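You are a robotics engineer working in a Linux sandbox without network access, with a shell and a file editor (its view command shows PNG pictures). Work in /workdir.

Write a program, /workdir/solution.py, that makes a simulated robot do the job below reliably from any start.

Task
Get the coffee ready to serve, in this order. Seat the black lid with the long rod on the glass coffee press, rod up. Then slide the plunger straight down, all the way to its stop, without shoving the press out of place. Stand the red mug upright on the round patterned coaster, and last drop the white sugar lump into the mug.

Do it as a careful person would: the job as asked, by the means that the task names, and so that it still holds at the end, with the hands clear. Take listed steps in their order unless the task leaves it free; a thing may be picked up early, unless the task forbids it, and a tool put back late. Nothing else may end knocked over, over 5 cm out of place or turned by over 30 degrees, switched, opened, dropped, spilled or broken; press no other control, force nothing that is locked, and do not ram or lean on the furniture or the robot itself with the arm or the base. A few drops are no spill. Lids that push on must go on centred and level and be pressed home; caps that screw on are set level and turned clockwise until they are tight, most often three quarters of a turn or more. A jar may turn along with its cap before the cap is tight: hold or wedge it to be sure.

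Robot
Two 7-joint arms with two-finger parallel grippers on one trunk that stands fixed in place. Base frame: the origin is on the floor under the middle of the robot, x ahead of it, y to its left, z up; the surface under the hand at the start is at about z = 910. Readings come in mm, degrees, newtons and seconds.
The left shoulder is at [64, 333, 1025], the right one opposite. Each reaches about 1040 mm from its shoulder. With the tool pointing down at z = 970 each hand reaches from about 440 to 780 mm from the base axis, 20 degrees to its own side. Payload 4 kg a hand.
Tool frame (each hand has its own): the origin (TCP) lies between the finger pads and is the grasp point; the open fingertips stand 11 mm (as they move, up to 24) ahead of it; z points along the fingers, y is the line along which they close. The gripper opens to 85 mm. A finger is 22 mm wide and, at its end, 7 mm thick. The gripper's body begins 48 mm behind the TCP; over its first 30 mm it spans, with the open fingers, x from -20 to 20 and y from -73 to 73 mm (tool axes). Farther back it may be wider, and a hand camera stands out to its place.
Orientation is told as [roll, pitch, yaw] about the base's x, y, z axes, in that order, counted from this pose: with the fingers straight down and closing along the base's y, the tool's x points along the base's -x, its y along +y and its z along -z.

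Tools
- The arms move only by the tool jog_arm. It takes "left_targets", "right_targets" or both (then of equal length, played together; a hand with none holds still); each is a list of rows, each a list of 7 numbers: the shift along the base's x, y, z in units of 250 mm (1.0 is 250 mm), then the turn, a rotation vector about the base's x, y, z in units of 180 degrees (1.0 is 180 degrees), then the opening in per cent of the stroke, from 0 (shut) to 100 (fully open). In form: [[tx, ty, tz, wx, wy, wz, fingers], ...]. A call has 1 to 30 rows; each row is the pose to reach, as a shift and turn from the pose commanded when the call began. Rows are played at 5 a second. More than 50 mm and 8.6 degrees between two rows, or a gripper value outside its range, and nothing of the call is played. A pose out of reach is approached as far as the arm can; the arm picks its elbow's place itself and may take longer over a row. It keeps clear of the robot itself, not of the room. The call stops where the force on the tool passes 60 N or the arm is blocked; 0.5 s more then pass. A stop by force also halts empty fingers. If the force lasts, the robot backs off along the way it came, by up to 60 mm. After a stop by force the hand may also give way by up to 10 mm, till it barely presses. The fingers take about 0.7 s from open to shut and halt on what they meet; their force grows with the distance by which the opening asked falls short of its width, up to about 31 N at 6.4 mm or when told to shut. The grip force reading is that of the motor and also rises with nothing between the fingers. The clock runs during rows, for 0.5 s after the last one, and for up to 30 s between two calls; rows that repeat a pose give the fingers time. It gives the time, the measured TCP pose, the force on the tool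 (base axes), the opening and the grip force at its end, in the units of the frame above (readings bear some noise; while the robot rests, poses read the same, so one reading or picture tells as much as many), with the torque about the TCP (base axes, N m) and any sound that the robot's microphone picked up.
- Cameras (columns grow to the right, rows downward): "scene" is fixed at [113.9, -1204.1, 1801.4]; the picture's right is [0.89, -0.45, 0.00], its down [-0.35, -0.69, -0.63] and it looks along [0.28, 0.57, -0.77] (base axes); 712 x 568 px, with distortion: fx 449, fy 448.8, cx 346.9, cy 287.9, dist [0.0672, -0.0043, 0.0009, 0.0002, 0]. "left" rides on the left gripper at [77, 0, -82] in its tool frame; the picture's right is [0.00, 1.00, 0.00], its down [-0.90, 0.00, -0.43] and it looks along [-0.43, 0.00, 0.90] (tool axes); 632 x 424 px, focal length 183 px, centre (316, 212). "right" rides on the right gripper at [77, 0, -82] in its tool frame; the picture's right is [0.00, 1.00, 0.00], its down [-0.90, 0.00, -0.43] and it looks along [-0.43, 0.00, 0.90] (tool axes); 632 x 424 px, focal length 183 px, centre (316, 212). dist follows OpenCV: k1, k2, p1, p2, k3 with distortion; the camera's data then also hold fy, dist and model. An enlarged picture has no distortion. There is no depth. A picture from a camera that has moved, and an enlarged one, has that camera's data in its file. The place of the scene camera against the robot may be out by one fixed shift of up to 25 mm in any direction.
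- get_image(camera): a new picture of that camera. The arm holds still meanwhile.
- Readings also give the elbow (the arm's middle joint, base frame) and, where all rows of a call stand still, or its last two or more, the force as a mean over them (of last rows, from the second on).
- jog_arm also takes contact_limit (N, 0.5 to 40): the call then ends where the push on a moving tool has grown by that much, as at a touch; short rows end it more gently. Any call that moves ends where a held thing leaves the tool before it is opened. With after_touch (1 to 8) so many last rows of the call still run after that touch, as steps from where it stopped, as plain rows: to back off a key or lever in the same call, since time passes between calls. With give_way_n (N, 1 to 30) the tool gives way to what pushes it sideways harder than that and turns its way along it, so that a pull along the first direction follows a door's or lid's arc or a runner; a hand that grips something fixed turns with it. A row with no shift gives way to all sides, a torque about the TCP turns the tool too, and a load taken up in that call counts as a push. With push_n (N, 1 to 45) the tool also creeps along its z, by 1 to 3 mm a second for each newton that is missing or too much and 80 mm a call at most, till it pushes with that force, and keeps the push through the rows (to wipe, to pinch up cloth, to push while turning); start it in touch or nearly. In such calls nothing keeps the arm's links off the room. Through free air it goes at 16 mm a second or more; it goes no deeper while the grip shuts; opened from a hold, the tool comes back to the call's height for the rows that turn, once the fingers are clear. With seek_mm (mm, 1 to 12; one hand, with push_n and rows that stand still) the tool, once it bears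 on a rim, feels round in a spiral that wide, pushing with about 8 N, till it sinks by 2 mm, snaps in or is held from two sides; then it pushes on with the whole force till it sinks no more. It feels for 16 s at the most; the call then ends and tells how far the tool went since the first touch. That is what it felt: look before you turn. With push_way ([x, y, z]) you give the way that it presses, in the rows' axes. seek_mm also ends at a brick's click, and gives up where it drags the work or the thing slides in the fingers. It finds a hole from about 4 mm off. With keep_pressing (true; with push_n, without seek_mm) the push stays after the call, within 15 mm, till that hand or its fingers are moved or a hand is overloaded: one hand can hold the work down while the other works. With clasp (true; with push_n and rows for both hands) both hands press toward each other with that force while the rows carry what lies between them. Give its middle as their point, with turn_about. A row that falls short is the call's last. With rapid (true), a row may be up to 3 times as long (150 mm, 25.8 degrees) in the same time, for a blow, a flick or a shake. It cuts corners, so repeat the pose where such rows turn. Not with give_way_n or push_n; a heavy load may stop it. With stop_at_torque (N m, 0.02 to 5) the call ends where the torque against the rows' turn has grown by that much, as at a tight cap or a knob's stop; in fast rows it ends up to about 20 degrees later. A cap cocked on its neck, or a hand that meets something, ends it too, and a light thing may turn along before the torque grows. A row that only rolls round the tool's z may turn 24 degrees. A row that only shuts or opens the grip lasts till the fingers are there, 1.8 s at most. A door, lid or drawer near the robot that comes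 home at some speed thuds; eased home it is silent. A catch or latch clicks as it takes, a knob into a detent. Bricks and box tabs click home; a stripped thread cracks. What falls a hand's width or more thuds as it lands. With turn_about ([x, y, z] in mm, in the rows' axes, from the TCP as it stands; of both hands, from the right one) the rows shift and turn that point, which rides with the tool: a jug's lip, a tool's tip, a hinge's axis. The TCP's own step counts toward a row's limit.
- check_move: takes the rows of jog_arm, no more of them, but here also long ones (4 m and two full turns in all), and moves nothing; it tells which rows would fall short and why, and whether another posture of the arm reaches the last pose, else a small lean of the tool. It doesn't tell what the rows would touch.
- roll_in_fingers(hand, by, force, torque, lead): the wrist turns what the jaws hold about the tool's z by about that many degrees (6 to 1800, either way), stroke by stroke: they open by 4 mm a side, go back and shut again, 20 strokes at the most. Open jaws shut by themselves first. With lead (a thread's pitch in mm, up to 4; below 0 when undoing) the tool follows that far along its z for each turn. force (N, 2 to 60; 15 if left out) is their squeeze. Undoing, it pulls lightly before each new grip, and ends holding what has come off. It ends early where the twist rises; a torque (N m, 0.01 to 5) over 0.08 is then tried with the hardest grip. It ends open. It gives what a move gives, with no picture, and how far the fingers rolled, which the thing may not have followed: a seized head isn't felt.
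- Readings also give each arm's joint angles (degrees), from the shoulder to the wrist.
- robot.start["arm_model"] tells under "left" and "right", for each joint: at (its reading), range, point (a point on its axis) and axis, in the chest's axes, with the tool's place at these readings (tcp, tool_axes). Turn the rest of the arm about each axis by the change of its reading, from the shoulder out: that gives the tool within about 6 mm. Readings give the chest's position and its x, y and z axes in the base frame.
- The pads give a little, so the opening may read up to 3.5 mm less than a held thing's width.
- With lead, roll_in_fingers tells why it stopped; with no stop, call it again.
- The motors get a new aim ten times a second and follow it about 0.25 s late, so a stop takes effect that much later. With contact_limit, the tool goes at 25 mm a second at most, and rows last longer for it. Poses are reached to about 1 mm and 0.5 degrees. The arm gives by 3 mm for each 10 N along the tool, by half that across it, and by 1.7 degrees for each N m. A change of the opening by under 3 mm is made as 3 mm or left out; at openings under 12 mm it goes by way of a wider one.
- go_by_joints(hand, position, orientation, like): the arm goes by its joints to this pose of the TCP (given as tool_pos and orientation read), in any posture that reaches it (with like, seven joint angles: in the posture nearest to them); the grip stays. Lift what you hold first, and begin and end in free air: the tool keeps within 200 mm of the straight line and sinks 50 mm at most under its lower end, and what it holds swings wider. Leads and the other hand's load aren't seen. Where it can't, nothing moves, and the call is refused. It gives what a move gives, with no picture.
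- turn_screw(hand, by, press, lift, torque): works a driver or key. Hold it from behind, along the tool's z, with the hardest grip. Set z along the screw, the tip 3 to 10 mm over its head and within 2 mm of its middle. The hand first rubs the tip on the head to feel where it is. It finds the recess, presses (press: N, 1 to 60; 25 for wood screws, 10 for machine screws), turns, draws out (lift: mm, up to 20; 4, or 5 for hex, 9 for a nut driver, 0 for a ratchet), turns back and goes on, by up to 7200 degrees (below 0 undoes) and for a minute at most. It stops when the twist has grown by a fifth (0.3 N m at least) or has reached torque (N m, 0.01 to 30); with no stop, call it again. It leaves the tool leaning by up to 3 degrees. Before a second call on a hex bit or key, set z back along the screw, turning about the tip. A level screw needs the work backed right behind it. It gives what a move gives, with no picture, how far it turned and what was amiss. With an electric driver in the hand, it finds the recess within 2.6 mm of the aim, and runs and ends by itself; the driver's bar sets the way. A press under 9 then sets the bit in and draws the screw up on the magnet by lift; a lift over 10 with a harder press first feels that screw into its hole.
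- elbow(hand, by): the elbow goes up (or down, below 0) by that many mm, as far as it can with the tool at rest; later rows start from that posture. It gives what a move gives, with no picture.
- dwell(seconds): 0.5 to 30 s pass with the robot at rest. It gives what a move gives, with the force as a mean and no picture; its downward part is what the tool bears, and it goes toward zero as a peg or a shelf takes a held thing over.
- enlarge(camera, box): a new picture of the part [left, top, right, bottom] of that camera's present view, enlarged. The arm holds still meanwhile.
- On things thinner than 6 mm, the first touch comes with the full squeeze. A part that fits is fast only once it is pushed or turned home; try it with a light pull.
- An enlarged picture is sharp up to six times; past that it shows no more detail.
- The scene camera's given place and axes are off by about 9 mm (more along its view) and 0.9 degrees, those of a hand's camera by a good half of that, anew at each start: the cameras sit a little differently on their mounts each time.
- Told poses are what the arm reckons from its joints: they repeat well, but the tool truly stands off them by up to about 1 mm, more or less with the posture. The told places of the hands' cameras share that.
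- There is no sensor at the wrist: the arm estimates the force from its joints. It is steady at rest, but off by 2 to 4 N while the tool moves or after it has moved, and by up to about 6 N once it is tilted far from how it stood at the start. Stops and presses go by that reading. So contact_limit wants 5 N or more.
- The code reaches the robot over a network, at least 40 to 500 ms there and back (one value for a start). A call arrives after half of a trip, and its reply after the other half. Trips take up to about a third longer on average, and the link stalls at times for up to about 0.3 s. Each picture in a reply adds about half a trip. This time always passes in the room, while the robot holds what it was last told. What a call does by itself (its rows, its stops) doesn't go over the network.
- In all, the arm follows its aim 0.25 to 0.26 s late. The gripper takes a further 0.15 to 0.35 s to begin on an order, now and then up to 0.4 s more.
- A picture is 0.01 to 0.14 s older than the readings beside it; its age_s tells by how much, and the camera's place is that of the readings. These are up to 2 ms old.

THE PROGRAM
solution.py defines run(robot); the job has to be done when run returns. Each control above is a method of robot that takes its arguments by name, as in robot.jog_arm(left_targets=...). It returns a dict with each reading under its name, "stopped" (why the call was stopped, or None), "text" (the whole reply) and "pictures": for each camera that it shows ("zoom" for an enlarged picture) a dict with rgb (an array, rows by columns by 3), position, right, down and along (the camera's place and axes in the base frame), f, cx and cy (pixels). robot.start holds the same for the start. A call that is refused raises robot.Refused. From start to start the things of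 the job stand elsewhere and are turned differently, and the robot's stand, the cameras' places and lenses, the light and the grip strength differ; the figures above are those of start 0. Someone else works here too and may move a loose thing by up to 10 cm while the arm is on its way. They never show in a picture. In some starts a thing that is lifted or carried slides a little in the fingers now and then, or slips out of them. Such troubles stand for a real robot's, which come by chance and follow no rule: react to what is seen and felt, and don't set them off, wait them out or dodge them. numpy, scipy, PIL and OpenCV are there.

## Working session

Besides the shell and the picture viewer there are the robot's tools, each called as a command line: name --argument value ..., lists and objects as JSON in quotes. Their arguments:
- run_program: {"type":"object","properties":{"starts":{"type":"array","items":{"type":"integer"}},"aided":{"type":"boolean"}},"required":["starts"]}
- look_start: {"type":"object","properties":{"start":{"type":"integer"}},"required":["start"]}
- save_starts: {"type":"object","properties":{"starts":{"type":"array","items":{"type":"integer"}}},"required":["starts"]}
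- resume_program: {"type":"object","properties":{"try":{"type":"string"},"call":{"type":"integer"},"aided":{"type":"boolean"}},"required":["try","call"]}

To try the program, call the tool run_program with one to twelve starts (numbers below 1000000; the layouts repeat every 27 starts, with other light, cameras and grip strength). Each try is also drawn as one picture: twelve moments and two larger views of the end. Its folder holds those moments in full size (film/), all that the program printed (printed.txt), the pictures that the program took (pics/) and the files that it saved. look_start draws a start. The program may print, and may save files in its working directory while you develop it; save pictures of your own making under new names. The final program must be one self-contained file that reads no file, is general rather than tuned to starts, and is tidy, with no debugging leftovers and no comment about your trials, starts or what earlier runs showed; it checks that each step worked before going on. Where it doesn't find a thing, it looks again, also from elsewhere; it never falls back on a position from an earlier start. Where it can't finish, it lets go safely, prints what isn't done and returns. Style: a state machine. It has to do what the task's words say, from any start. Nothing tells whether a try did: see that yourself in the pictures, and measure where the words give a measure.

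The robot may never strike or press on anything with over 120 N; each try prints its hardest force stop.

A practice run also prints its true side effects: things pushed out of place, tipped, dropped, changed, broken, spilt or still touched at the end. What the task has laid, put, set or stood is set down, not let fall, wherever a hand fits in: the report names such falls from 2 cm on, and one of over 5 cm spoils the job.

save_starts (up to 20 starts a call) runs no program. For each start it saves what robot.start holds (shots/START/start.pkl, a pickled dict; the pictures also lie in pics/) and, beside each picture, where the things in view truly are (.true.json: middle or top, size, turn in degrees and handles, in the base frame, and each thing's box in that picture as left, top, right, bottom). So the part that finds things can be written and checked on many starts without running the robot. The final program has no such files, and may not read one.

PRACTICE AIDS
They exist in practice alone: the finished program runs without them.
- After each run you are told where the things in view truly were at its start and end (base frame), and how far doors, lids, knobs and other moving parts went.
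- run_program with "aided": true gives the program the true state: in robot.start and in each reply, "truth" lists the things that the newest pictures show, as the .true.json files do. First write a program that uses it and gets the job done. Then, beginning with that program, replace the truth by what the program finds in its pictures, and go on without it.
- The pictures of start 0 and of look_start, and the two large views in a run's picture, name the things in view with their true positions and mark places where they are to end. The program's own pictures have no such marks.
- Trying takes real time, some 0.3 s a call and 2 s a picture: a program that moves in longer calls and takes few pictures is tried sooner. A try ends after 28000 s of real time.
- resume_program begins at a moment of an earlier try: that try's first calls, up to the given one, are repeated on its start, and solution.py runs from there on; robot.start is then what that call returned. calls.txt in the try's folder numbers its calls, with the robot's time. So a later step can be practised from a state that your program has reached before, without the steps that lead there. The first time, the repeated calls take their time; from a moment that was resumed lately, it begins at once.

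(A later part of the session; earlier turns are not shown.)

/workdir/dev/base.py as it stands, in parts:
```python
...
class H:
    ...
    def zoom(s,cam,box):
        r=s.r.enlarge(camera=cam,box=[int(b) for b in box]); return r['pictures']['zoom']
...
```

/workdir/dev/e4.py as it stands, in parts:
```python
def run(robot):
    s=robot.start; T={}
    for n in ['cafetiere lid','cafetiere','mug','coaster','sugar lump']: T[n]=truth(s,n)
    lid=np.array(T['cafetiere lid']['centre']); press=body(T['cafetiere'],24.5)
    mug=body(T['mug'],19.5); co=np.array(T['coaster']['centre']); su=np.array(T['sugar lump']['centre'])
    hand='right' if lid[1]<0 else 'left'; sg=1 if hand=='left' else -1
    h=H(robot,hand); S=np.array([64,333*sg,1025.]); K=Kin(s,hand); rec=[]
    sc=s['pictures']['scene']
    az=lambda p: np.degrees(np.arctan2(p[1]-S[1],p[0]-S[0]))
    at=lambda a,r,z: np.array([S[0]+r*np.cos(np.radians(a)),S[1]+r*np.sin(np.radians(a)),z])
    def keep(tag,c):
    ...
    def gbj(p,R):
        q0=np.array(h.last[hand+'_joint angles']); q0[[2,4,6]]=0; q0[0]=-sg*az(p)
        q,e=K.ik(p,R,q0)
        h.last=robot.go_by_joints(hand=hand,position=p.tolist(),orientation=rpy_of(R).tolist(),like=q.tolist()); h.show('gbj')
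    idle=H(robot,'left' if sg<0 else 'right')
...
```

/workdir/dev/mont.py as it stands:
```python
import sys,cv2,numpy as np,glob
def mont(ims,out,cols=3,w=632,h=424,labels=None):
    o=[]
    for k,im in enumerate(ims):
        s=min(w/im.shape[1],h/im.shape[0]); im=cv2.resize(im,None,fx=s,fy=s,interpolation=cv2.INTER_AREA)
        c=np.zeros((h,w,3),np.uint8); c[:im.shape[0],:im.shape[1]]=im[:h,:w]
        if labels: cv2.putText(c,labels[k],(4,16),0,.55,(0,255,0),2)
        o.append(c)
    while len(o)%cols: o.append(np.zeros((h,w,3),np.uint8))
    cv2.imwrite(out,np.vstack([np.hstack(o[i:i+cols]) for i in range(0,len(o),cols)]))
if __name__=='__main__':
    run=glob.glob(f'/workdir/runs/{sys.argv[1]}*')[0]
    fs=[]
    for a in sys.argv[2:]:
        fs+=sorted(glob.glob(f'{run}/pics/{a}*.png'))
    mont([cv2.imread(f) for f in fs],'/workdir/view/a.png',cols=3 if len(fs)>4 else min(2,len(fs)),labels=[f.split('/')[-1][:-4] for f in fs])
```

```bash
cd /workdir
python3 - <<'E'
import pickle,cv2,glob,sys,numpy as np
sys.path.insert(0,'dev')
from mont import mont
ims=[];lab=[]
for r in sorted(glob.glob('runs/006_*')):
    d=pickle.load(open(r+'/rec.pkl','rb'))
    for c in d['rec']:
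        if c['tag']=='sugar_zoom': 
            ims.append(c['rgb'][62:362,166:466,::-1].copy()); lab.append(r[9:])
mont(ims,'view/a.png',cols=4,w=300,h=300,labels=lab)
d=pickle.load(open('runs/006_start4/rec.pkl','rb'))
print([(c['tag'],c['rgb'].shape,c['f']) for c in d['rec']])
ims=[c['rgb'][...,::-1].copy() for c in d['rec'] if c['tag'] in('fl','fr','coaster')]
z=sorted(glob.glob('runs/006_start4/pics/*zoom.png'))[-1]; ims.append(cv2.imread(z))
mont(ims,'view/b.png',cols=2,w=632,h=470)
E
```

```text
[('hub', (424, 632, 3), 182.6), ('press', (424, 632, 3), 182.6), ('press_zoom', (424, 632, 3), 553.1), ('lid', (424, 632, 3), 182.6), ('mug', (424, 632, 3), 182.6), ('sugar', (424, 632, 3), 182.6), ('sugar_zoom', (424, 632, 3), 1075.5), ('coaster', (424, 632, 3), 182.6), ('fl', (424, 632, 3), 345.7), ('fr', (424, 632, 3), 345.7), ('shut', (424, 632, 3), 182.6)]
```

View /workdir/view/a.png

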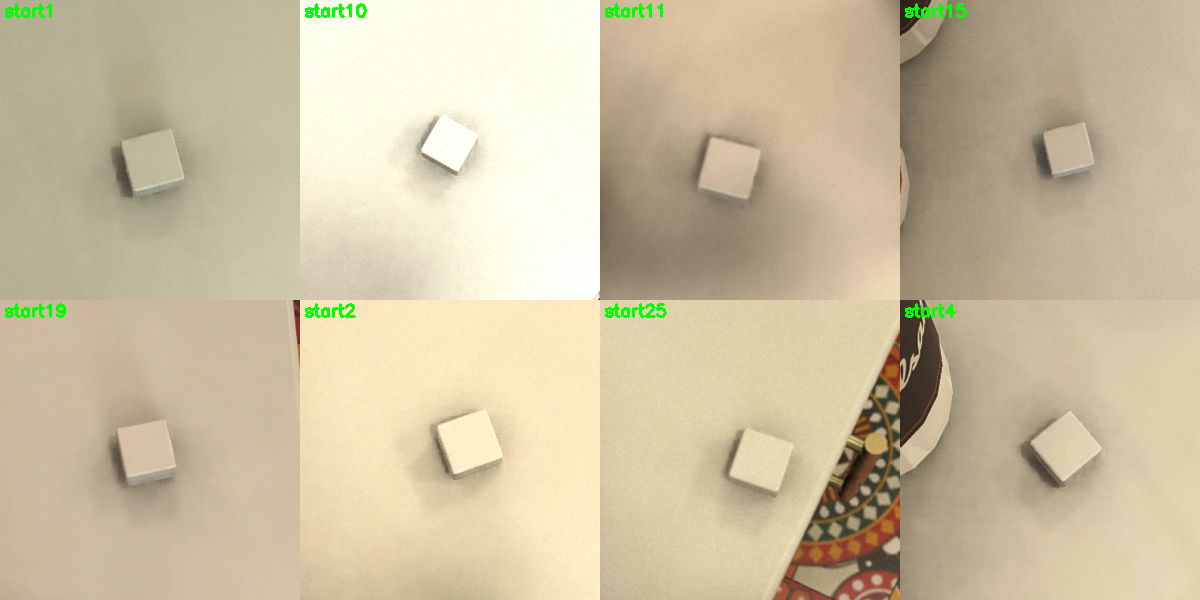

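View /workdir/view/b.png

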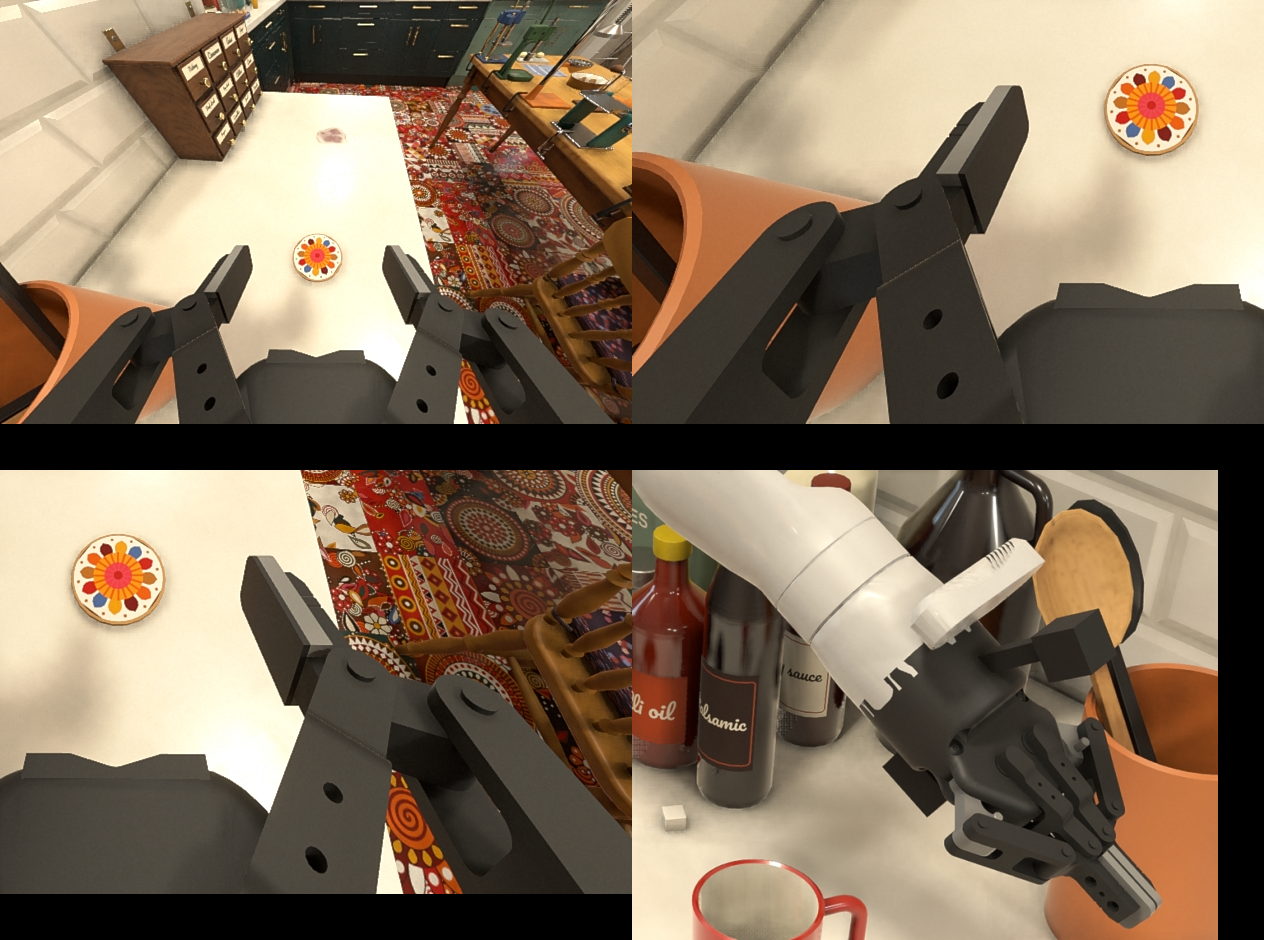

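```bash
cd /workdir; cat > dev/geo.py <<'E'
import pickle,cv2,glob,sys,numpy as np
from scipy.spatial.transform import Rotation as Rot
from scipy.optimize import least_squares
np.set_printoptions(precision=2,suppress=True,linewidth=200)
def body(t,off):
    a=np.radians(t['yaw']); return np.array(t['centre'])-off*np.array([np.cos(a),np.sin(a),0])
def camR(c): 
    U,_,Vt=np.linalg.svd(np.column_stack([c['right'],c['down'],c['along']])); return U@Vt
def proj(c,he,P):
    R=camR(c); pos=c['position']+R@he[:3]; R=R@Rot.from_rotvec(he[3:6],degrees=True).as_matrix()
    d=(P-pos)@R
    return np.stack([c['cx']+c['f']*d[...,0]/d[...,2],c['cy']+c['f']*d[...,1]/d[...,2]],-1)
def samp(img,uv):
    return cv2.remap(img,(uv[...,0]-.5).astype(np.float32),(uv[...,1]-.5).astype(np.float32),cv2.INTER_LINEAR,borderMode=cv2.BORDER_CONSTANT,borderValue=np.nan)
def edges(img,uv,n,L):
    t=np.arange(-L-1.5,L+1.51,.5); pr=samp(img,uv[:,None]+t[None,:,None]*n[:,None])
    g=np.nan_to_num(pr[:,4:]-pr[:,:-4]); k=np.clip(g[:,1:-1].argmax(1)+1,1,g.shape[1]-2); i=np.arange(len(uv))
    a,b,c=g[i,k-1],g[i,k],g[i,k+1]; off=t[k+2]+.5*np.clip(.5*(a-c)/np.minimum(a-2*b+c,-1e-6),-1,1)
    return uv+off[:,None]*n,b,pr[i,np.maximum(k-2,0)],pr[i,np.minimum(k+6,len(t)-1)]
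def load(pat='runs/006_*'):
    D=[]
    for r in sorted(glob.glob(pat)):
        d=pickle.load(open(r+'/rec.pkl','rb')); d['name']=r[9:]
        T=d['T']; d['pos']=dict(lid=np.array(T['cafetiere lid']['centre']),press=body(T['cafetiere'],24.5),mug=body(T['mug'],19.5),coaster=np.array(T['coaster']['centre']),sugar=np.array(T['sugar lump']['centre']))
        for c in d['rec']:
            f=c['rgb'].astype(np.float32)/255; c['lum']=f.mean(2); c['red']=(f[...,0]-f[...,1])/(f[...,0]+.08)
        D.append(d)
    return D
E
python3 - <<'E'
import sys; sys.path.insert(0,'dev')
from geo import *
from mont import mont
D=load()
d=D[0]
for c in d['rec']:
    print(c['tag'],c['R'].T@(c['position']-c['p']),Rot.from_matrix(c['R'].T@camR(c)).as_euler('xyz',degrees=True),c['cx'],c['cy'],c['f'])
ims=[]
for d in D:
    c=[c for c in d['rec'] if c['tag']=='press_zoom'][0]; ims.append(c['rgb'][40:400,136:496,::-1].copy())
mont(ims,'view/a.png',cols=4,w=360,h=360)
ims=[]
for tag,z in(('lid',925),('mug',1000),('coaster',916)):
  for d in D:
    c=[c for c in d['rec'] if c['tag']==tag][0]; g=np.arange(-90,90,1.); X,Y=np.meshgrid(g,-g)
    P=np.stack([X+d['pos'][tag][0],Y+d['pos'][tag][1],X*0+z],-1)
    ims.append(samp(c['rgb'],proj(c,np.zeros(6),P))[...,::-1].copy())
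mont(ims,'view/b.png',cols=8,w=180,h=180)
E
```

```text
hub [ 76.41   0.21 -81.19] [-25.6   -0.09  90.04] 316.0 212.0 182.6
press [ 75.96  -0.07 -81.53] [-25.52  -0.14  90.05] 316.0 212.0 182.6
press_zoom [ 75.93   0.06 -81.55] [-25.52  -0.15  90.08] 316.0 230.2 553.1
lid [ 75.97   0.42 -81.38] [-25.55  -0.13  90.04] 316.0 212.0 182.6
mug [ 76.28   0.61 -81.54] [-25.57  -0.08  90.04] 316.0 212.0 182.6
sugar [ 76.32   0.35 -81.44] [-25.59  -0.15  90.  ] 316.0 212.0 182.6
sugar_zoom [ 76.33   0.25 -81.43] [-25.6   -0.15  89.99] 321.9 346.6 1068.7
coaster [ 76.24   0.68 -81.17] [-25.62  -0.13  90.03] 316.0 212.0 182.6
fl [ 76.24   0.68 -81.17] [-25.63  -0.12  90.02] 516.6 22.7 345.7
fr [ 76.17   0.68 -81.1 ] [-25.63  -0.12  90.02] 115.4 22.7 345.7
shut [ 76.02   0.61 -81.39] [-25.62   0.    90.07] 316.0 212.0 182.6
```

View /workdir/view/a.png

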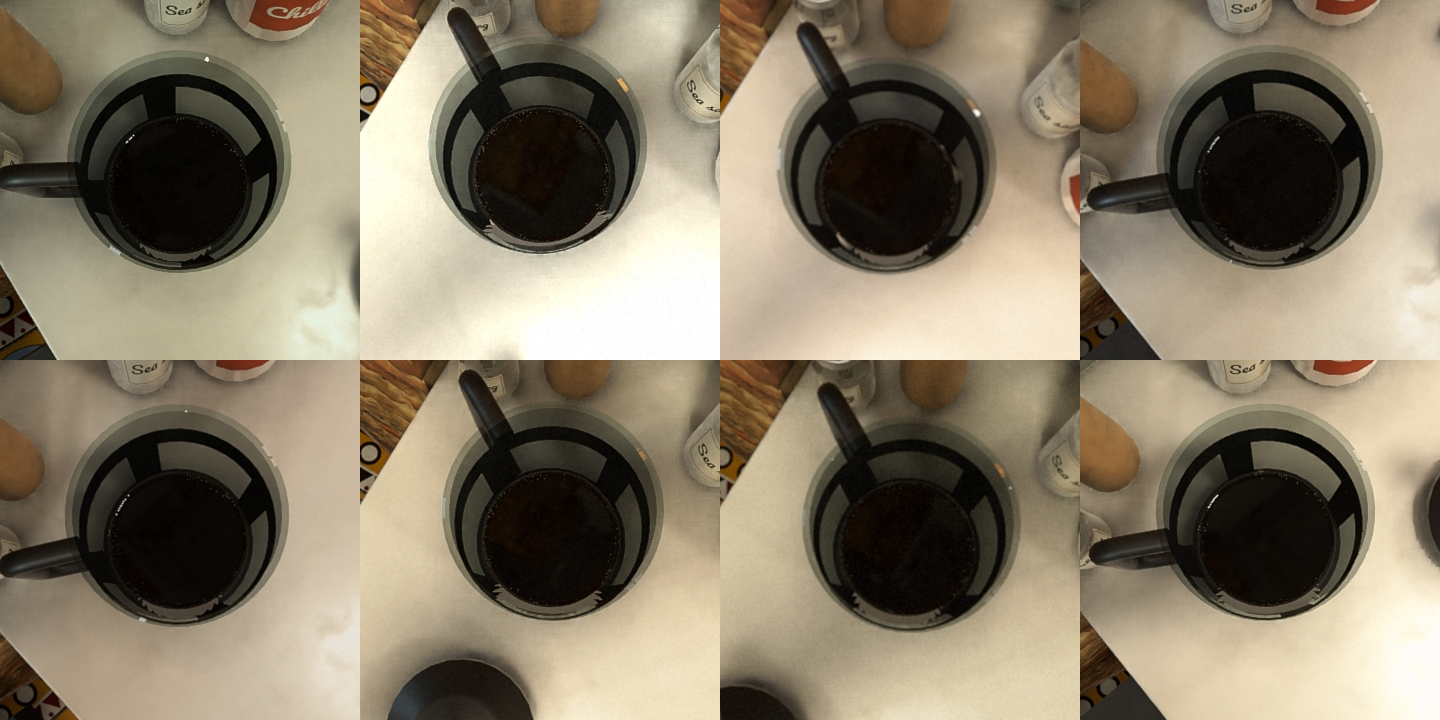

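View /workdir/view/b.png

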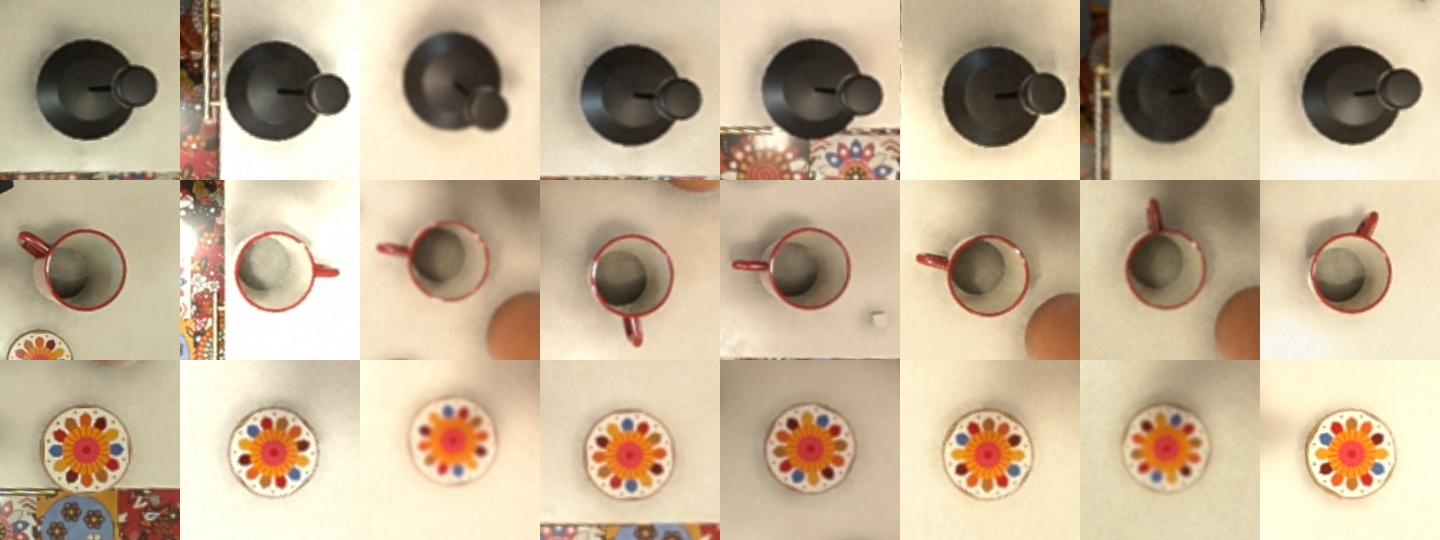

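```bash
cd /workdir; cat >> dev/geo.py <<'E'
def onplane(c,he,uv,z):
    R=camR(c); pos=c['position']+R@he[:3]; R=R@Rot.from_rotvec(he[3:6],degrees=True).as_matrix()
    d=np.concatenate([(uv-[c['cx'],c['cy']])/c['f'],np.ones(uv.shape[:-1]+(1,))],-1)@R.T
    return pos+d*((z-pos[2])/d[...,2])[...,None]
A=np.linspace(0,2*np.pi,90,endpoint=False); U=np.stack([np.cos(A),np.sin(A),0*A],1)
def fitc(c,he,img,ctr,r,z,Ls=(12,6,3,2),thr=.06,free=True):
    x=np.array([ctr[0],ctr[1],r]); C=lambda x:np.array([x[0],x[1],z])
    for k,L in enumerate(Ls):
        uv=proj(c,he,C(x)+x[2]*U); n=proj(c,he,C(x)+(x[2]+1)*U)-uv; s=np.linalg.norm(n,axis=1); n/=s[:,None]
        e,g,_,_=edges(img,uv,n,max(1.5,round(L*np.median(s))))
        ok=g>thr
        if ok.sum()<30: return None
        P=onplane(c,he,e[ok],z)
        fr=free and k>1
        f=least_squares(lambda y:np.hypot(P[:,0]-y[0],P[:,1]-y[1])-(y[2] if fr else r),x,loss='cauchy',f_scale=max(.4,L/5)); x=f.x
    return x,(np.abs(f.fun)<.8).sum()/90
def measure(d,he):
    obs=[]
    for c in d['rec']:
        if c['tag'] in('shut','fl','fr'): continue
        for name,z,r in(('press',1075,45),('lid',927,50),('mug',1000,36.5),('coaster',916,0),('sugar',922,0)):
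            P=np.array([*d['pos'][name][:2],z]); v=P-c['position']; ang=np.degrees(np.arctan2(np.hypot(*v[:2]),-v[2]))
            uv=proj(c,he,P)
            if v@c['along']<50 or not(30<uv[0]<600 and 30<uv[1]<400): continue
            if c['f']<200 and uv[1]>215 and abs(uv[0]-316)>35 or uv[1]>300 and c['f']<200: continue
            if name=='press':
                if c['tag']!='press_zoom': continue
                o=fitc(c,he,c['lum'],P,r,z,Ls=(3,2,1.5,1.5),thr=.04) 
                best=o
                for dx in(-6,0,6):
                    for dy in(-6,0,6):
                        o=fitc(c,he,c['lum'],P+[dx,dy,0],r,z,Ls=(4,2,1.5,1.5),thr=.04)
                        if o and (not best or o[1]>best[1]): best=o
                o=best
            elif name=='lid':
                if ang>35: continue
                o=fitc(c,he,c['lum'],P,r,z,thr=.15)
            elif name=='mug':
                if ang>50: continue
                o=fitc(c,he,c['red'],P,r,z,thr=.1)
            elif name=='coaster':
                if ang>55: continue
                x=P.copy(); g=np.arange(-30,30.1,.5); X,Y=np.meshgrid(g,g)
                for _ in range(12):
                    w=np.nan_to_num(samp(c['red'],proj(c,he,np.stack([X+x[0],Y+x[1],X*0+z],-1))))
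                    w=np.clip(w-.7*w[np.hypot(X,Y)<16].max(),0,None)*(np.hypot(X,Y)<16)
                    x[:2]+=[(w*X).sum()/w.sum(),(w*Y).sum()/w.sum()]
                o=(np.array([x[0],x[1],0]),1)
            else:
                if c['tag']!='sugar_zoom': continue
                g=np.arange(-30,30.1,.25); X,Y=np.meshgrid(g,g); a=np.radians(d['T']['sugar lump']['yaw'])
                im=np.nan_to_num(samp(c['lum'],proj(c,he,np.stack([X+P[0],Y+P[1],X*0+z],-1))))
                kx,ky=np.meshgrid(g[80:-80],g[80:-80]); m=np.maximum(abs(kx*np.cos(a)+ky*np.sin(a)),abs(ky*np.cos(a)-kx*np.sin(a)))
                k=((m>7)&(m<7.8))/((m>7)&(m<7.8)).sum()-((m>8)&(m<8.8))/((m>8)&(m<8.8)).sum()
                s=cv2.filter2D(im,-1,k); s[np.hypot(X,Y)>16]=0; i=np.unravel_index(s.argmax(),s.shape)
                o=(np.array([P[0]+X[i],P[1]+Y[i],0]),1)
            if o and o[1]>.55: obs.append((c,name,z,proj(c,he,np.array([*o[0][:2],z])),o[0][2],o[1]))
    return obs
def solve(d,obs):
    names=list(d['pos'])
    def res(x):
        r=[x[:3]/5,x[3:6]/.5,x[6:]/.35]
        for c,name,z,uv,_,_ in obs:
            i=names.index(name); P=d['pos'][name][:2]+x[6+2*i:8+2*i]
            r.append((onplane(c,x,uv,z)[:2]-P)/.4)
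        return np.concatenate(r)
    return least_squares(res,np.zeros(16),loss='soft_l1')
E
cat > dev/ba.py <<'E'
import sys; sys.path.insert(0,'dev')
from geo import *
D=load(); out={}
for d in D:
    he=np.zeros(6)
    for it in range(3):
        obs=measure(d,he); f=solve(d,obs); he=f.x[:6]
    cov=np.linalg.inv(f.jac.T@f.jac)
    print(d['name'],len(obs),he,'sd',np.sqrt(np.diag(cov))[:6],'rms',round(np.sqrt(np.mean((f.fun[16:]*.4)**2)),2),'obj',np.abs(f.x[6:]).max().round(2))
    print('    radii',{n:np.round([o[4] for o in obs if o[1]==n],1).tolist() for n in('press','lid','mug')})
    out[d['name']]=he
pickle.dump(out,open('dev/he.pkl','wb'))
E
python3 dev/ba.py
```

```text
start1 9 [-0.5  -2.68  3.2   0.28  0.18 -0.17] sd [1.14 0.78 0.84 0.13 0.19 0.1 ] rms 0.29 obj 0.73
    radii {'press': [45.3], 'lid': [49.6, 49.7], 'mug': [37.0, 36.9]}
start10 10 [ 4.16  5.58 -0.61  0.29 -0.51  0.13] sd [1.12 0.78 0.74 0.11 0.17 0.06] rms 0.33 obj 0.71
    radii {'press': [45.3], 'lid': [49.5], 'mug': [36.6, 36.5, 36.5]}
start11 14 [ 2.11 -5.29 -0.85  0.02  0.85 -0.47] sd [1.07 0.85 0.73 0.14 0.16 0.08] rms 5.39 obj 0.34
    radii {'press': [45.5], 'lid': [49.0, 49.1, 49.4], 'mug': [36.2, 36.4, 35.9, 36.6]}
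start15 13 [-2.59 -0.54  7.63 -0.04 -0.38  0.05] sd [0.56 0.97 0.74 0.15 0.07 0.06] rms 5.56 obj 0.58
    radii {'press': [45.0], 'lid': [49.3, 49.4], 'mug': [36.5, 36.5, 36.2]}
start19 11 [ 0.31 -3.39  3.86 -0.6   0.16 -0.27] sd [0.6  1.23 0.89 0.19 0.07 0.05] rms 0.24 obj 0.39
    radii {'press': [45.3], 'lid': [49.5, 49.5], 'mug': [36.1, 36.1, 36.2]}
start2 11 [-3.54  1.46  2.2  -0.   -0.25 -0.42] sd [0.81 0.99 0.6  0.16 0.12 0.07] rms 0.32 obj 0.86
    radii {'press': [45.2], 'lid': [49.7, 49.5], 'mug': [36.4, 36.3, 36.7]}
start25 9 [-4.96 -1.23 -0.85  0.45  0.44  0.19] sd [1.11 1.67 1.   0.27 0.17 0.11] rms 0.71 obj 0.55
    radii {'press': [45.3], 'lid': [49.2], 'mug': [36.2, 35.9]}
start4 12 [-1.26  0.85 -1.77  0.1  -0.41  0.32] sd [1.46 0.97 0.77 0.14 0.24 0.09] rms 0.36 obj 0.75
    radii {'press': [45.2], 'lid': [49.4, 50.0, 50.1, 49.5], 'mug': [36.4, 36.2, 36.6, 36.9]}
```

```bash
cd /workdir; ls; ls dev runs; cat dev/base.py
```

```text
dev
pics
runs
shots
solution.py
start0
view
dev:
ba.py
base.py
e1.py
e2.py
e3.py
e4.py
geo.py
he.pkl
mont.py
sim_ik.py
tab.py

runs:
003_start0
004_start0
005_start24
006_start1
006_start10
006_start11
006_start15
006_start19
006_start2
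006_start25
006_start4
import numpy as np, cv2, pickle, os, time
from scipy.spatial.transform import Rotation as Rot
R0=np.diag([-1.,1.,-1.])
def rot_of(rpy): return Rot.from_euler('xyz',rpy,degrees=True).as_matrix()@R0
def rpy_of(R): return Rot.from_matrix(R@R0).as_euler('xyz',degrees=True)
def toolR(az,tilt):
    a,t=np.radians([az,tilt]); h=np.array([np.cos(a),np.sin(a),0]); u=np.array([0,0,1.])
    z=h*np.sin(t)-u*np.cos(t); x=h*np.cos(t)+u*np.sin(t)
    return np.column_stack([x,np.cross(z,x),z])
def proj(c,P):
    d=np.atleast_2d(P)-c['position']; z=d@c['along']
    return np.stack([c['cx']+c['f']*(d@c['right'])/z,c['cy']+c['f']*(d@c['down'])/z],-1)
class H:
    def __init__(s,robot,hand):
        s.r=robot; s.h=hand; s.last=robot.start; s.g=100; s.log=[]
    @property
    def p(s): return np.array(s.last[s.h+'_tool_pos'])
    @property
    def R(s): return rot_of(s.last[s.h+'_orientation'])
    def show(s,tag=''):
        l=s.last;h=s.h
        print(tag,'t',l['time_s'],l[h+'_tool_pos'],l[h+'_orientation'],'F',l[h+'_wrist_force'],'M',l[h+'_moment'],'w',l[h+'_grip_width'],l[h+'_finger_force'],'q',l[h+'_joint angles'],'el',l[h+'_elbow'],l['stopped'],list(l.get('pictures',{})))
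    def move(s,p,R=None,g=None,step=30,dstep=7,hold=0,**k):
        if g is not None: s.g=g
        for _ in range(5):
            d=np.array(p)-s.p; w=Rot.from_matrix((s.R if R is None else R)@s.R.T).as_rotvec(degrees=True)
            n=int(max(1,np.ceil(np.linalg.norm(d)/step),np.ceil(np.linalg.norm(w)/dstep)))
            rows=[[*(d*i/n/250),*(w*i/n/180),s.g] for i in range(1,n+1)]
            rows+=[rows[-1]]*hold
            s.last=s.r.jog_arm(**{s.h+'_targets':[[float(x) for x in r] for r in rows[:30]]},**k)
            s.show('move')
            if len(rows)<=30 or s.last['stopped']: break
        return s.last
    def pic(s,cam=None):
        cam=cam or s.h
        r=s.r.get_image(camera=cam); return r['pictures'][cam]
    def zoom(s,cam,box):
        r=s.r.enlarge(camera=cam,box=[int(b) for b in box]); return r['pictures']['zoom']
def truth(r,name):
    for t in r.get('truth',[]):
        if t['name']==name: return t
def rz(h,deg,g=None):
    n=int(np.ceil(abs(deg)/20)); ax=h.R[:,2]
    h.last=h.r.jog_arm(**{h.h+'_targets':[[0,0,0,*[float(v) for v in ax*deg*i/n/180],h.g] for i in range(1,n+1)]}); h.show('roll')
def zoomat(h,cam,c,P,half):
    u,v=proj(c,P)[0]; Hh,W=c['rgb'].shape[:2]; hw=half*W/Hh
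    u=np.clip(u,hw,W-hw); v=np.clip(v,half,Hh-half)
    return h.zoom(cam,[u-hw,v-half,u+hw,v+half])
def body(t,off):
    a=np.radians(t['yaw']); return np.array(t['centre'])-off*np.array([np.cos(a),np.sin(a),0])
from scipy.optimize import least_squares
class Kin:
    def __init__(s,start,hand):
        m=start['arm_model'][hand]; c=np.array(start['chest position'])
        s.at=np.array(m['at']); s.pt=np.array(m['point'])+c; s.ax=np.array(m['axis']); s.ax/=np.linalg.norm(s.ax,axis=1)[:,None]
        s.tcp=np.array(m['tcp'])+c; s.R=np.array(m['tool_axes']).T; s.rng=np.array(m['range'])
    def fk(s,q):
        Rs=Rot.from_rotvec(s.ax*np.radians(q-s.at)[:,None]).as_matrix()
        R=np.eye(3); t=np.zeros(3); pts=[]
        for i in range(7):
            pts.append(R@s.pt[i]+t)
            t=t+R@(s.pt[i]-Rs[i]@s.pt[i]); R=R@Rs[i]
        return R@s.tcp+t,R@s.R,np.array(pts)
    def ik(s,p,R,q0):
        def res(q):
            P,Q,pts=s.fk(q)
            return np.r_[P-p,300*Rot.from_matrix(Q@R.T).as_rotvec(),.02*q[2],0.002*q[4]]
        r=least_squares(res,np.clip(q0,s.rng[:,0]+3,s.rng[:,1]-3),bounds=(s.rng[:,0]+2,s.rng[:,1]-2))
        return r.x,np.linalg.norm(r.fun[:6])
```

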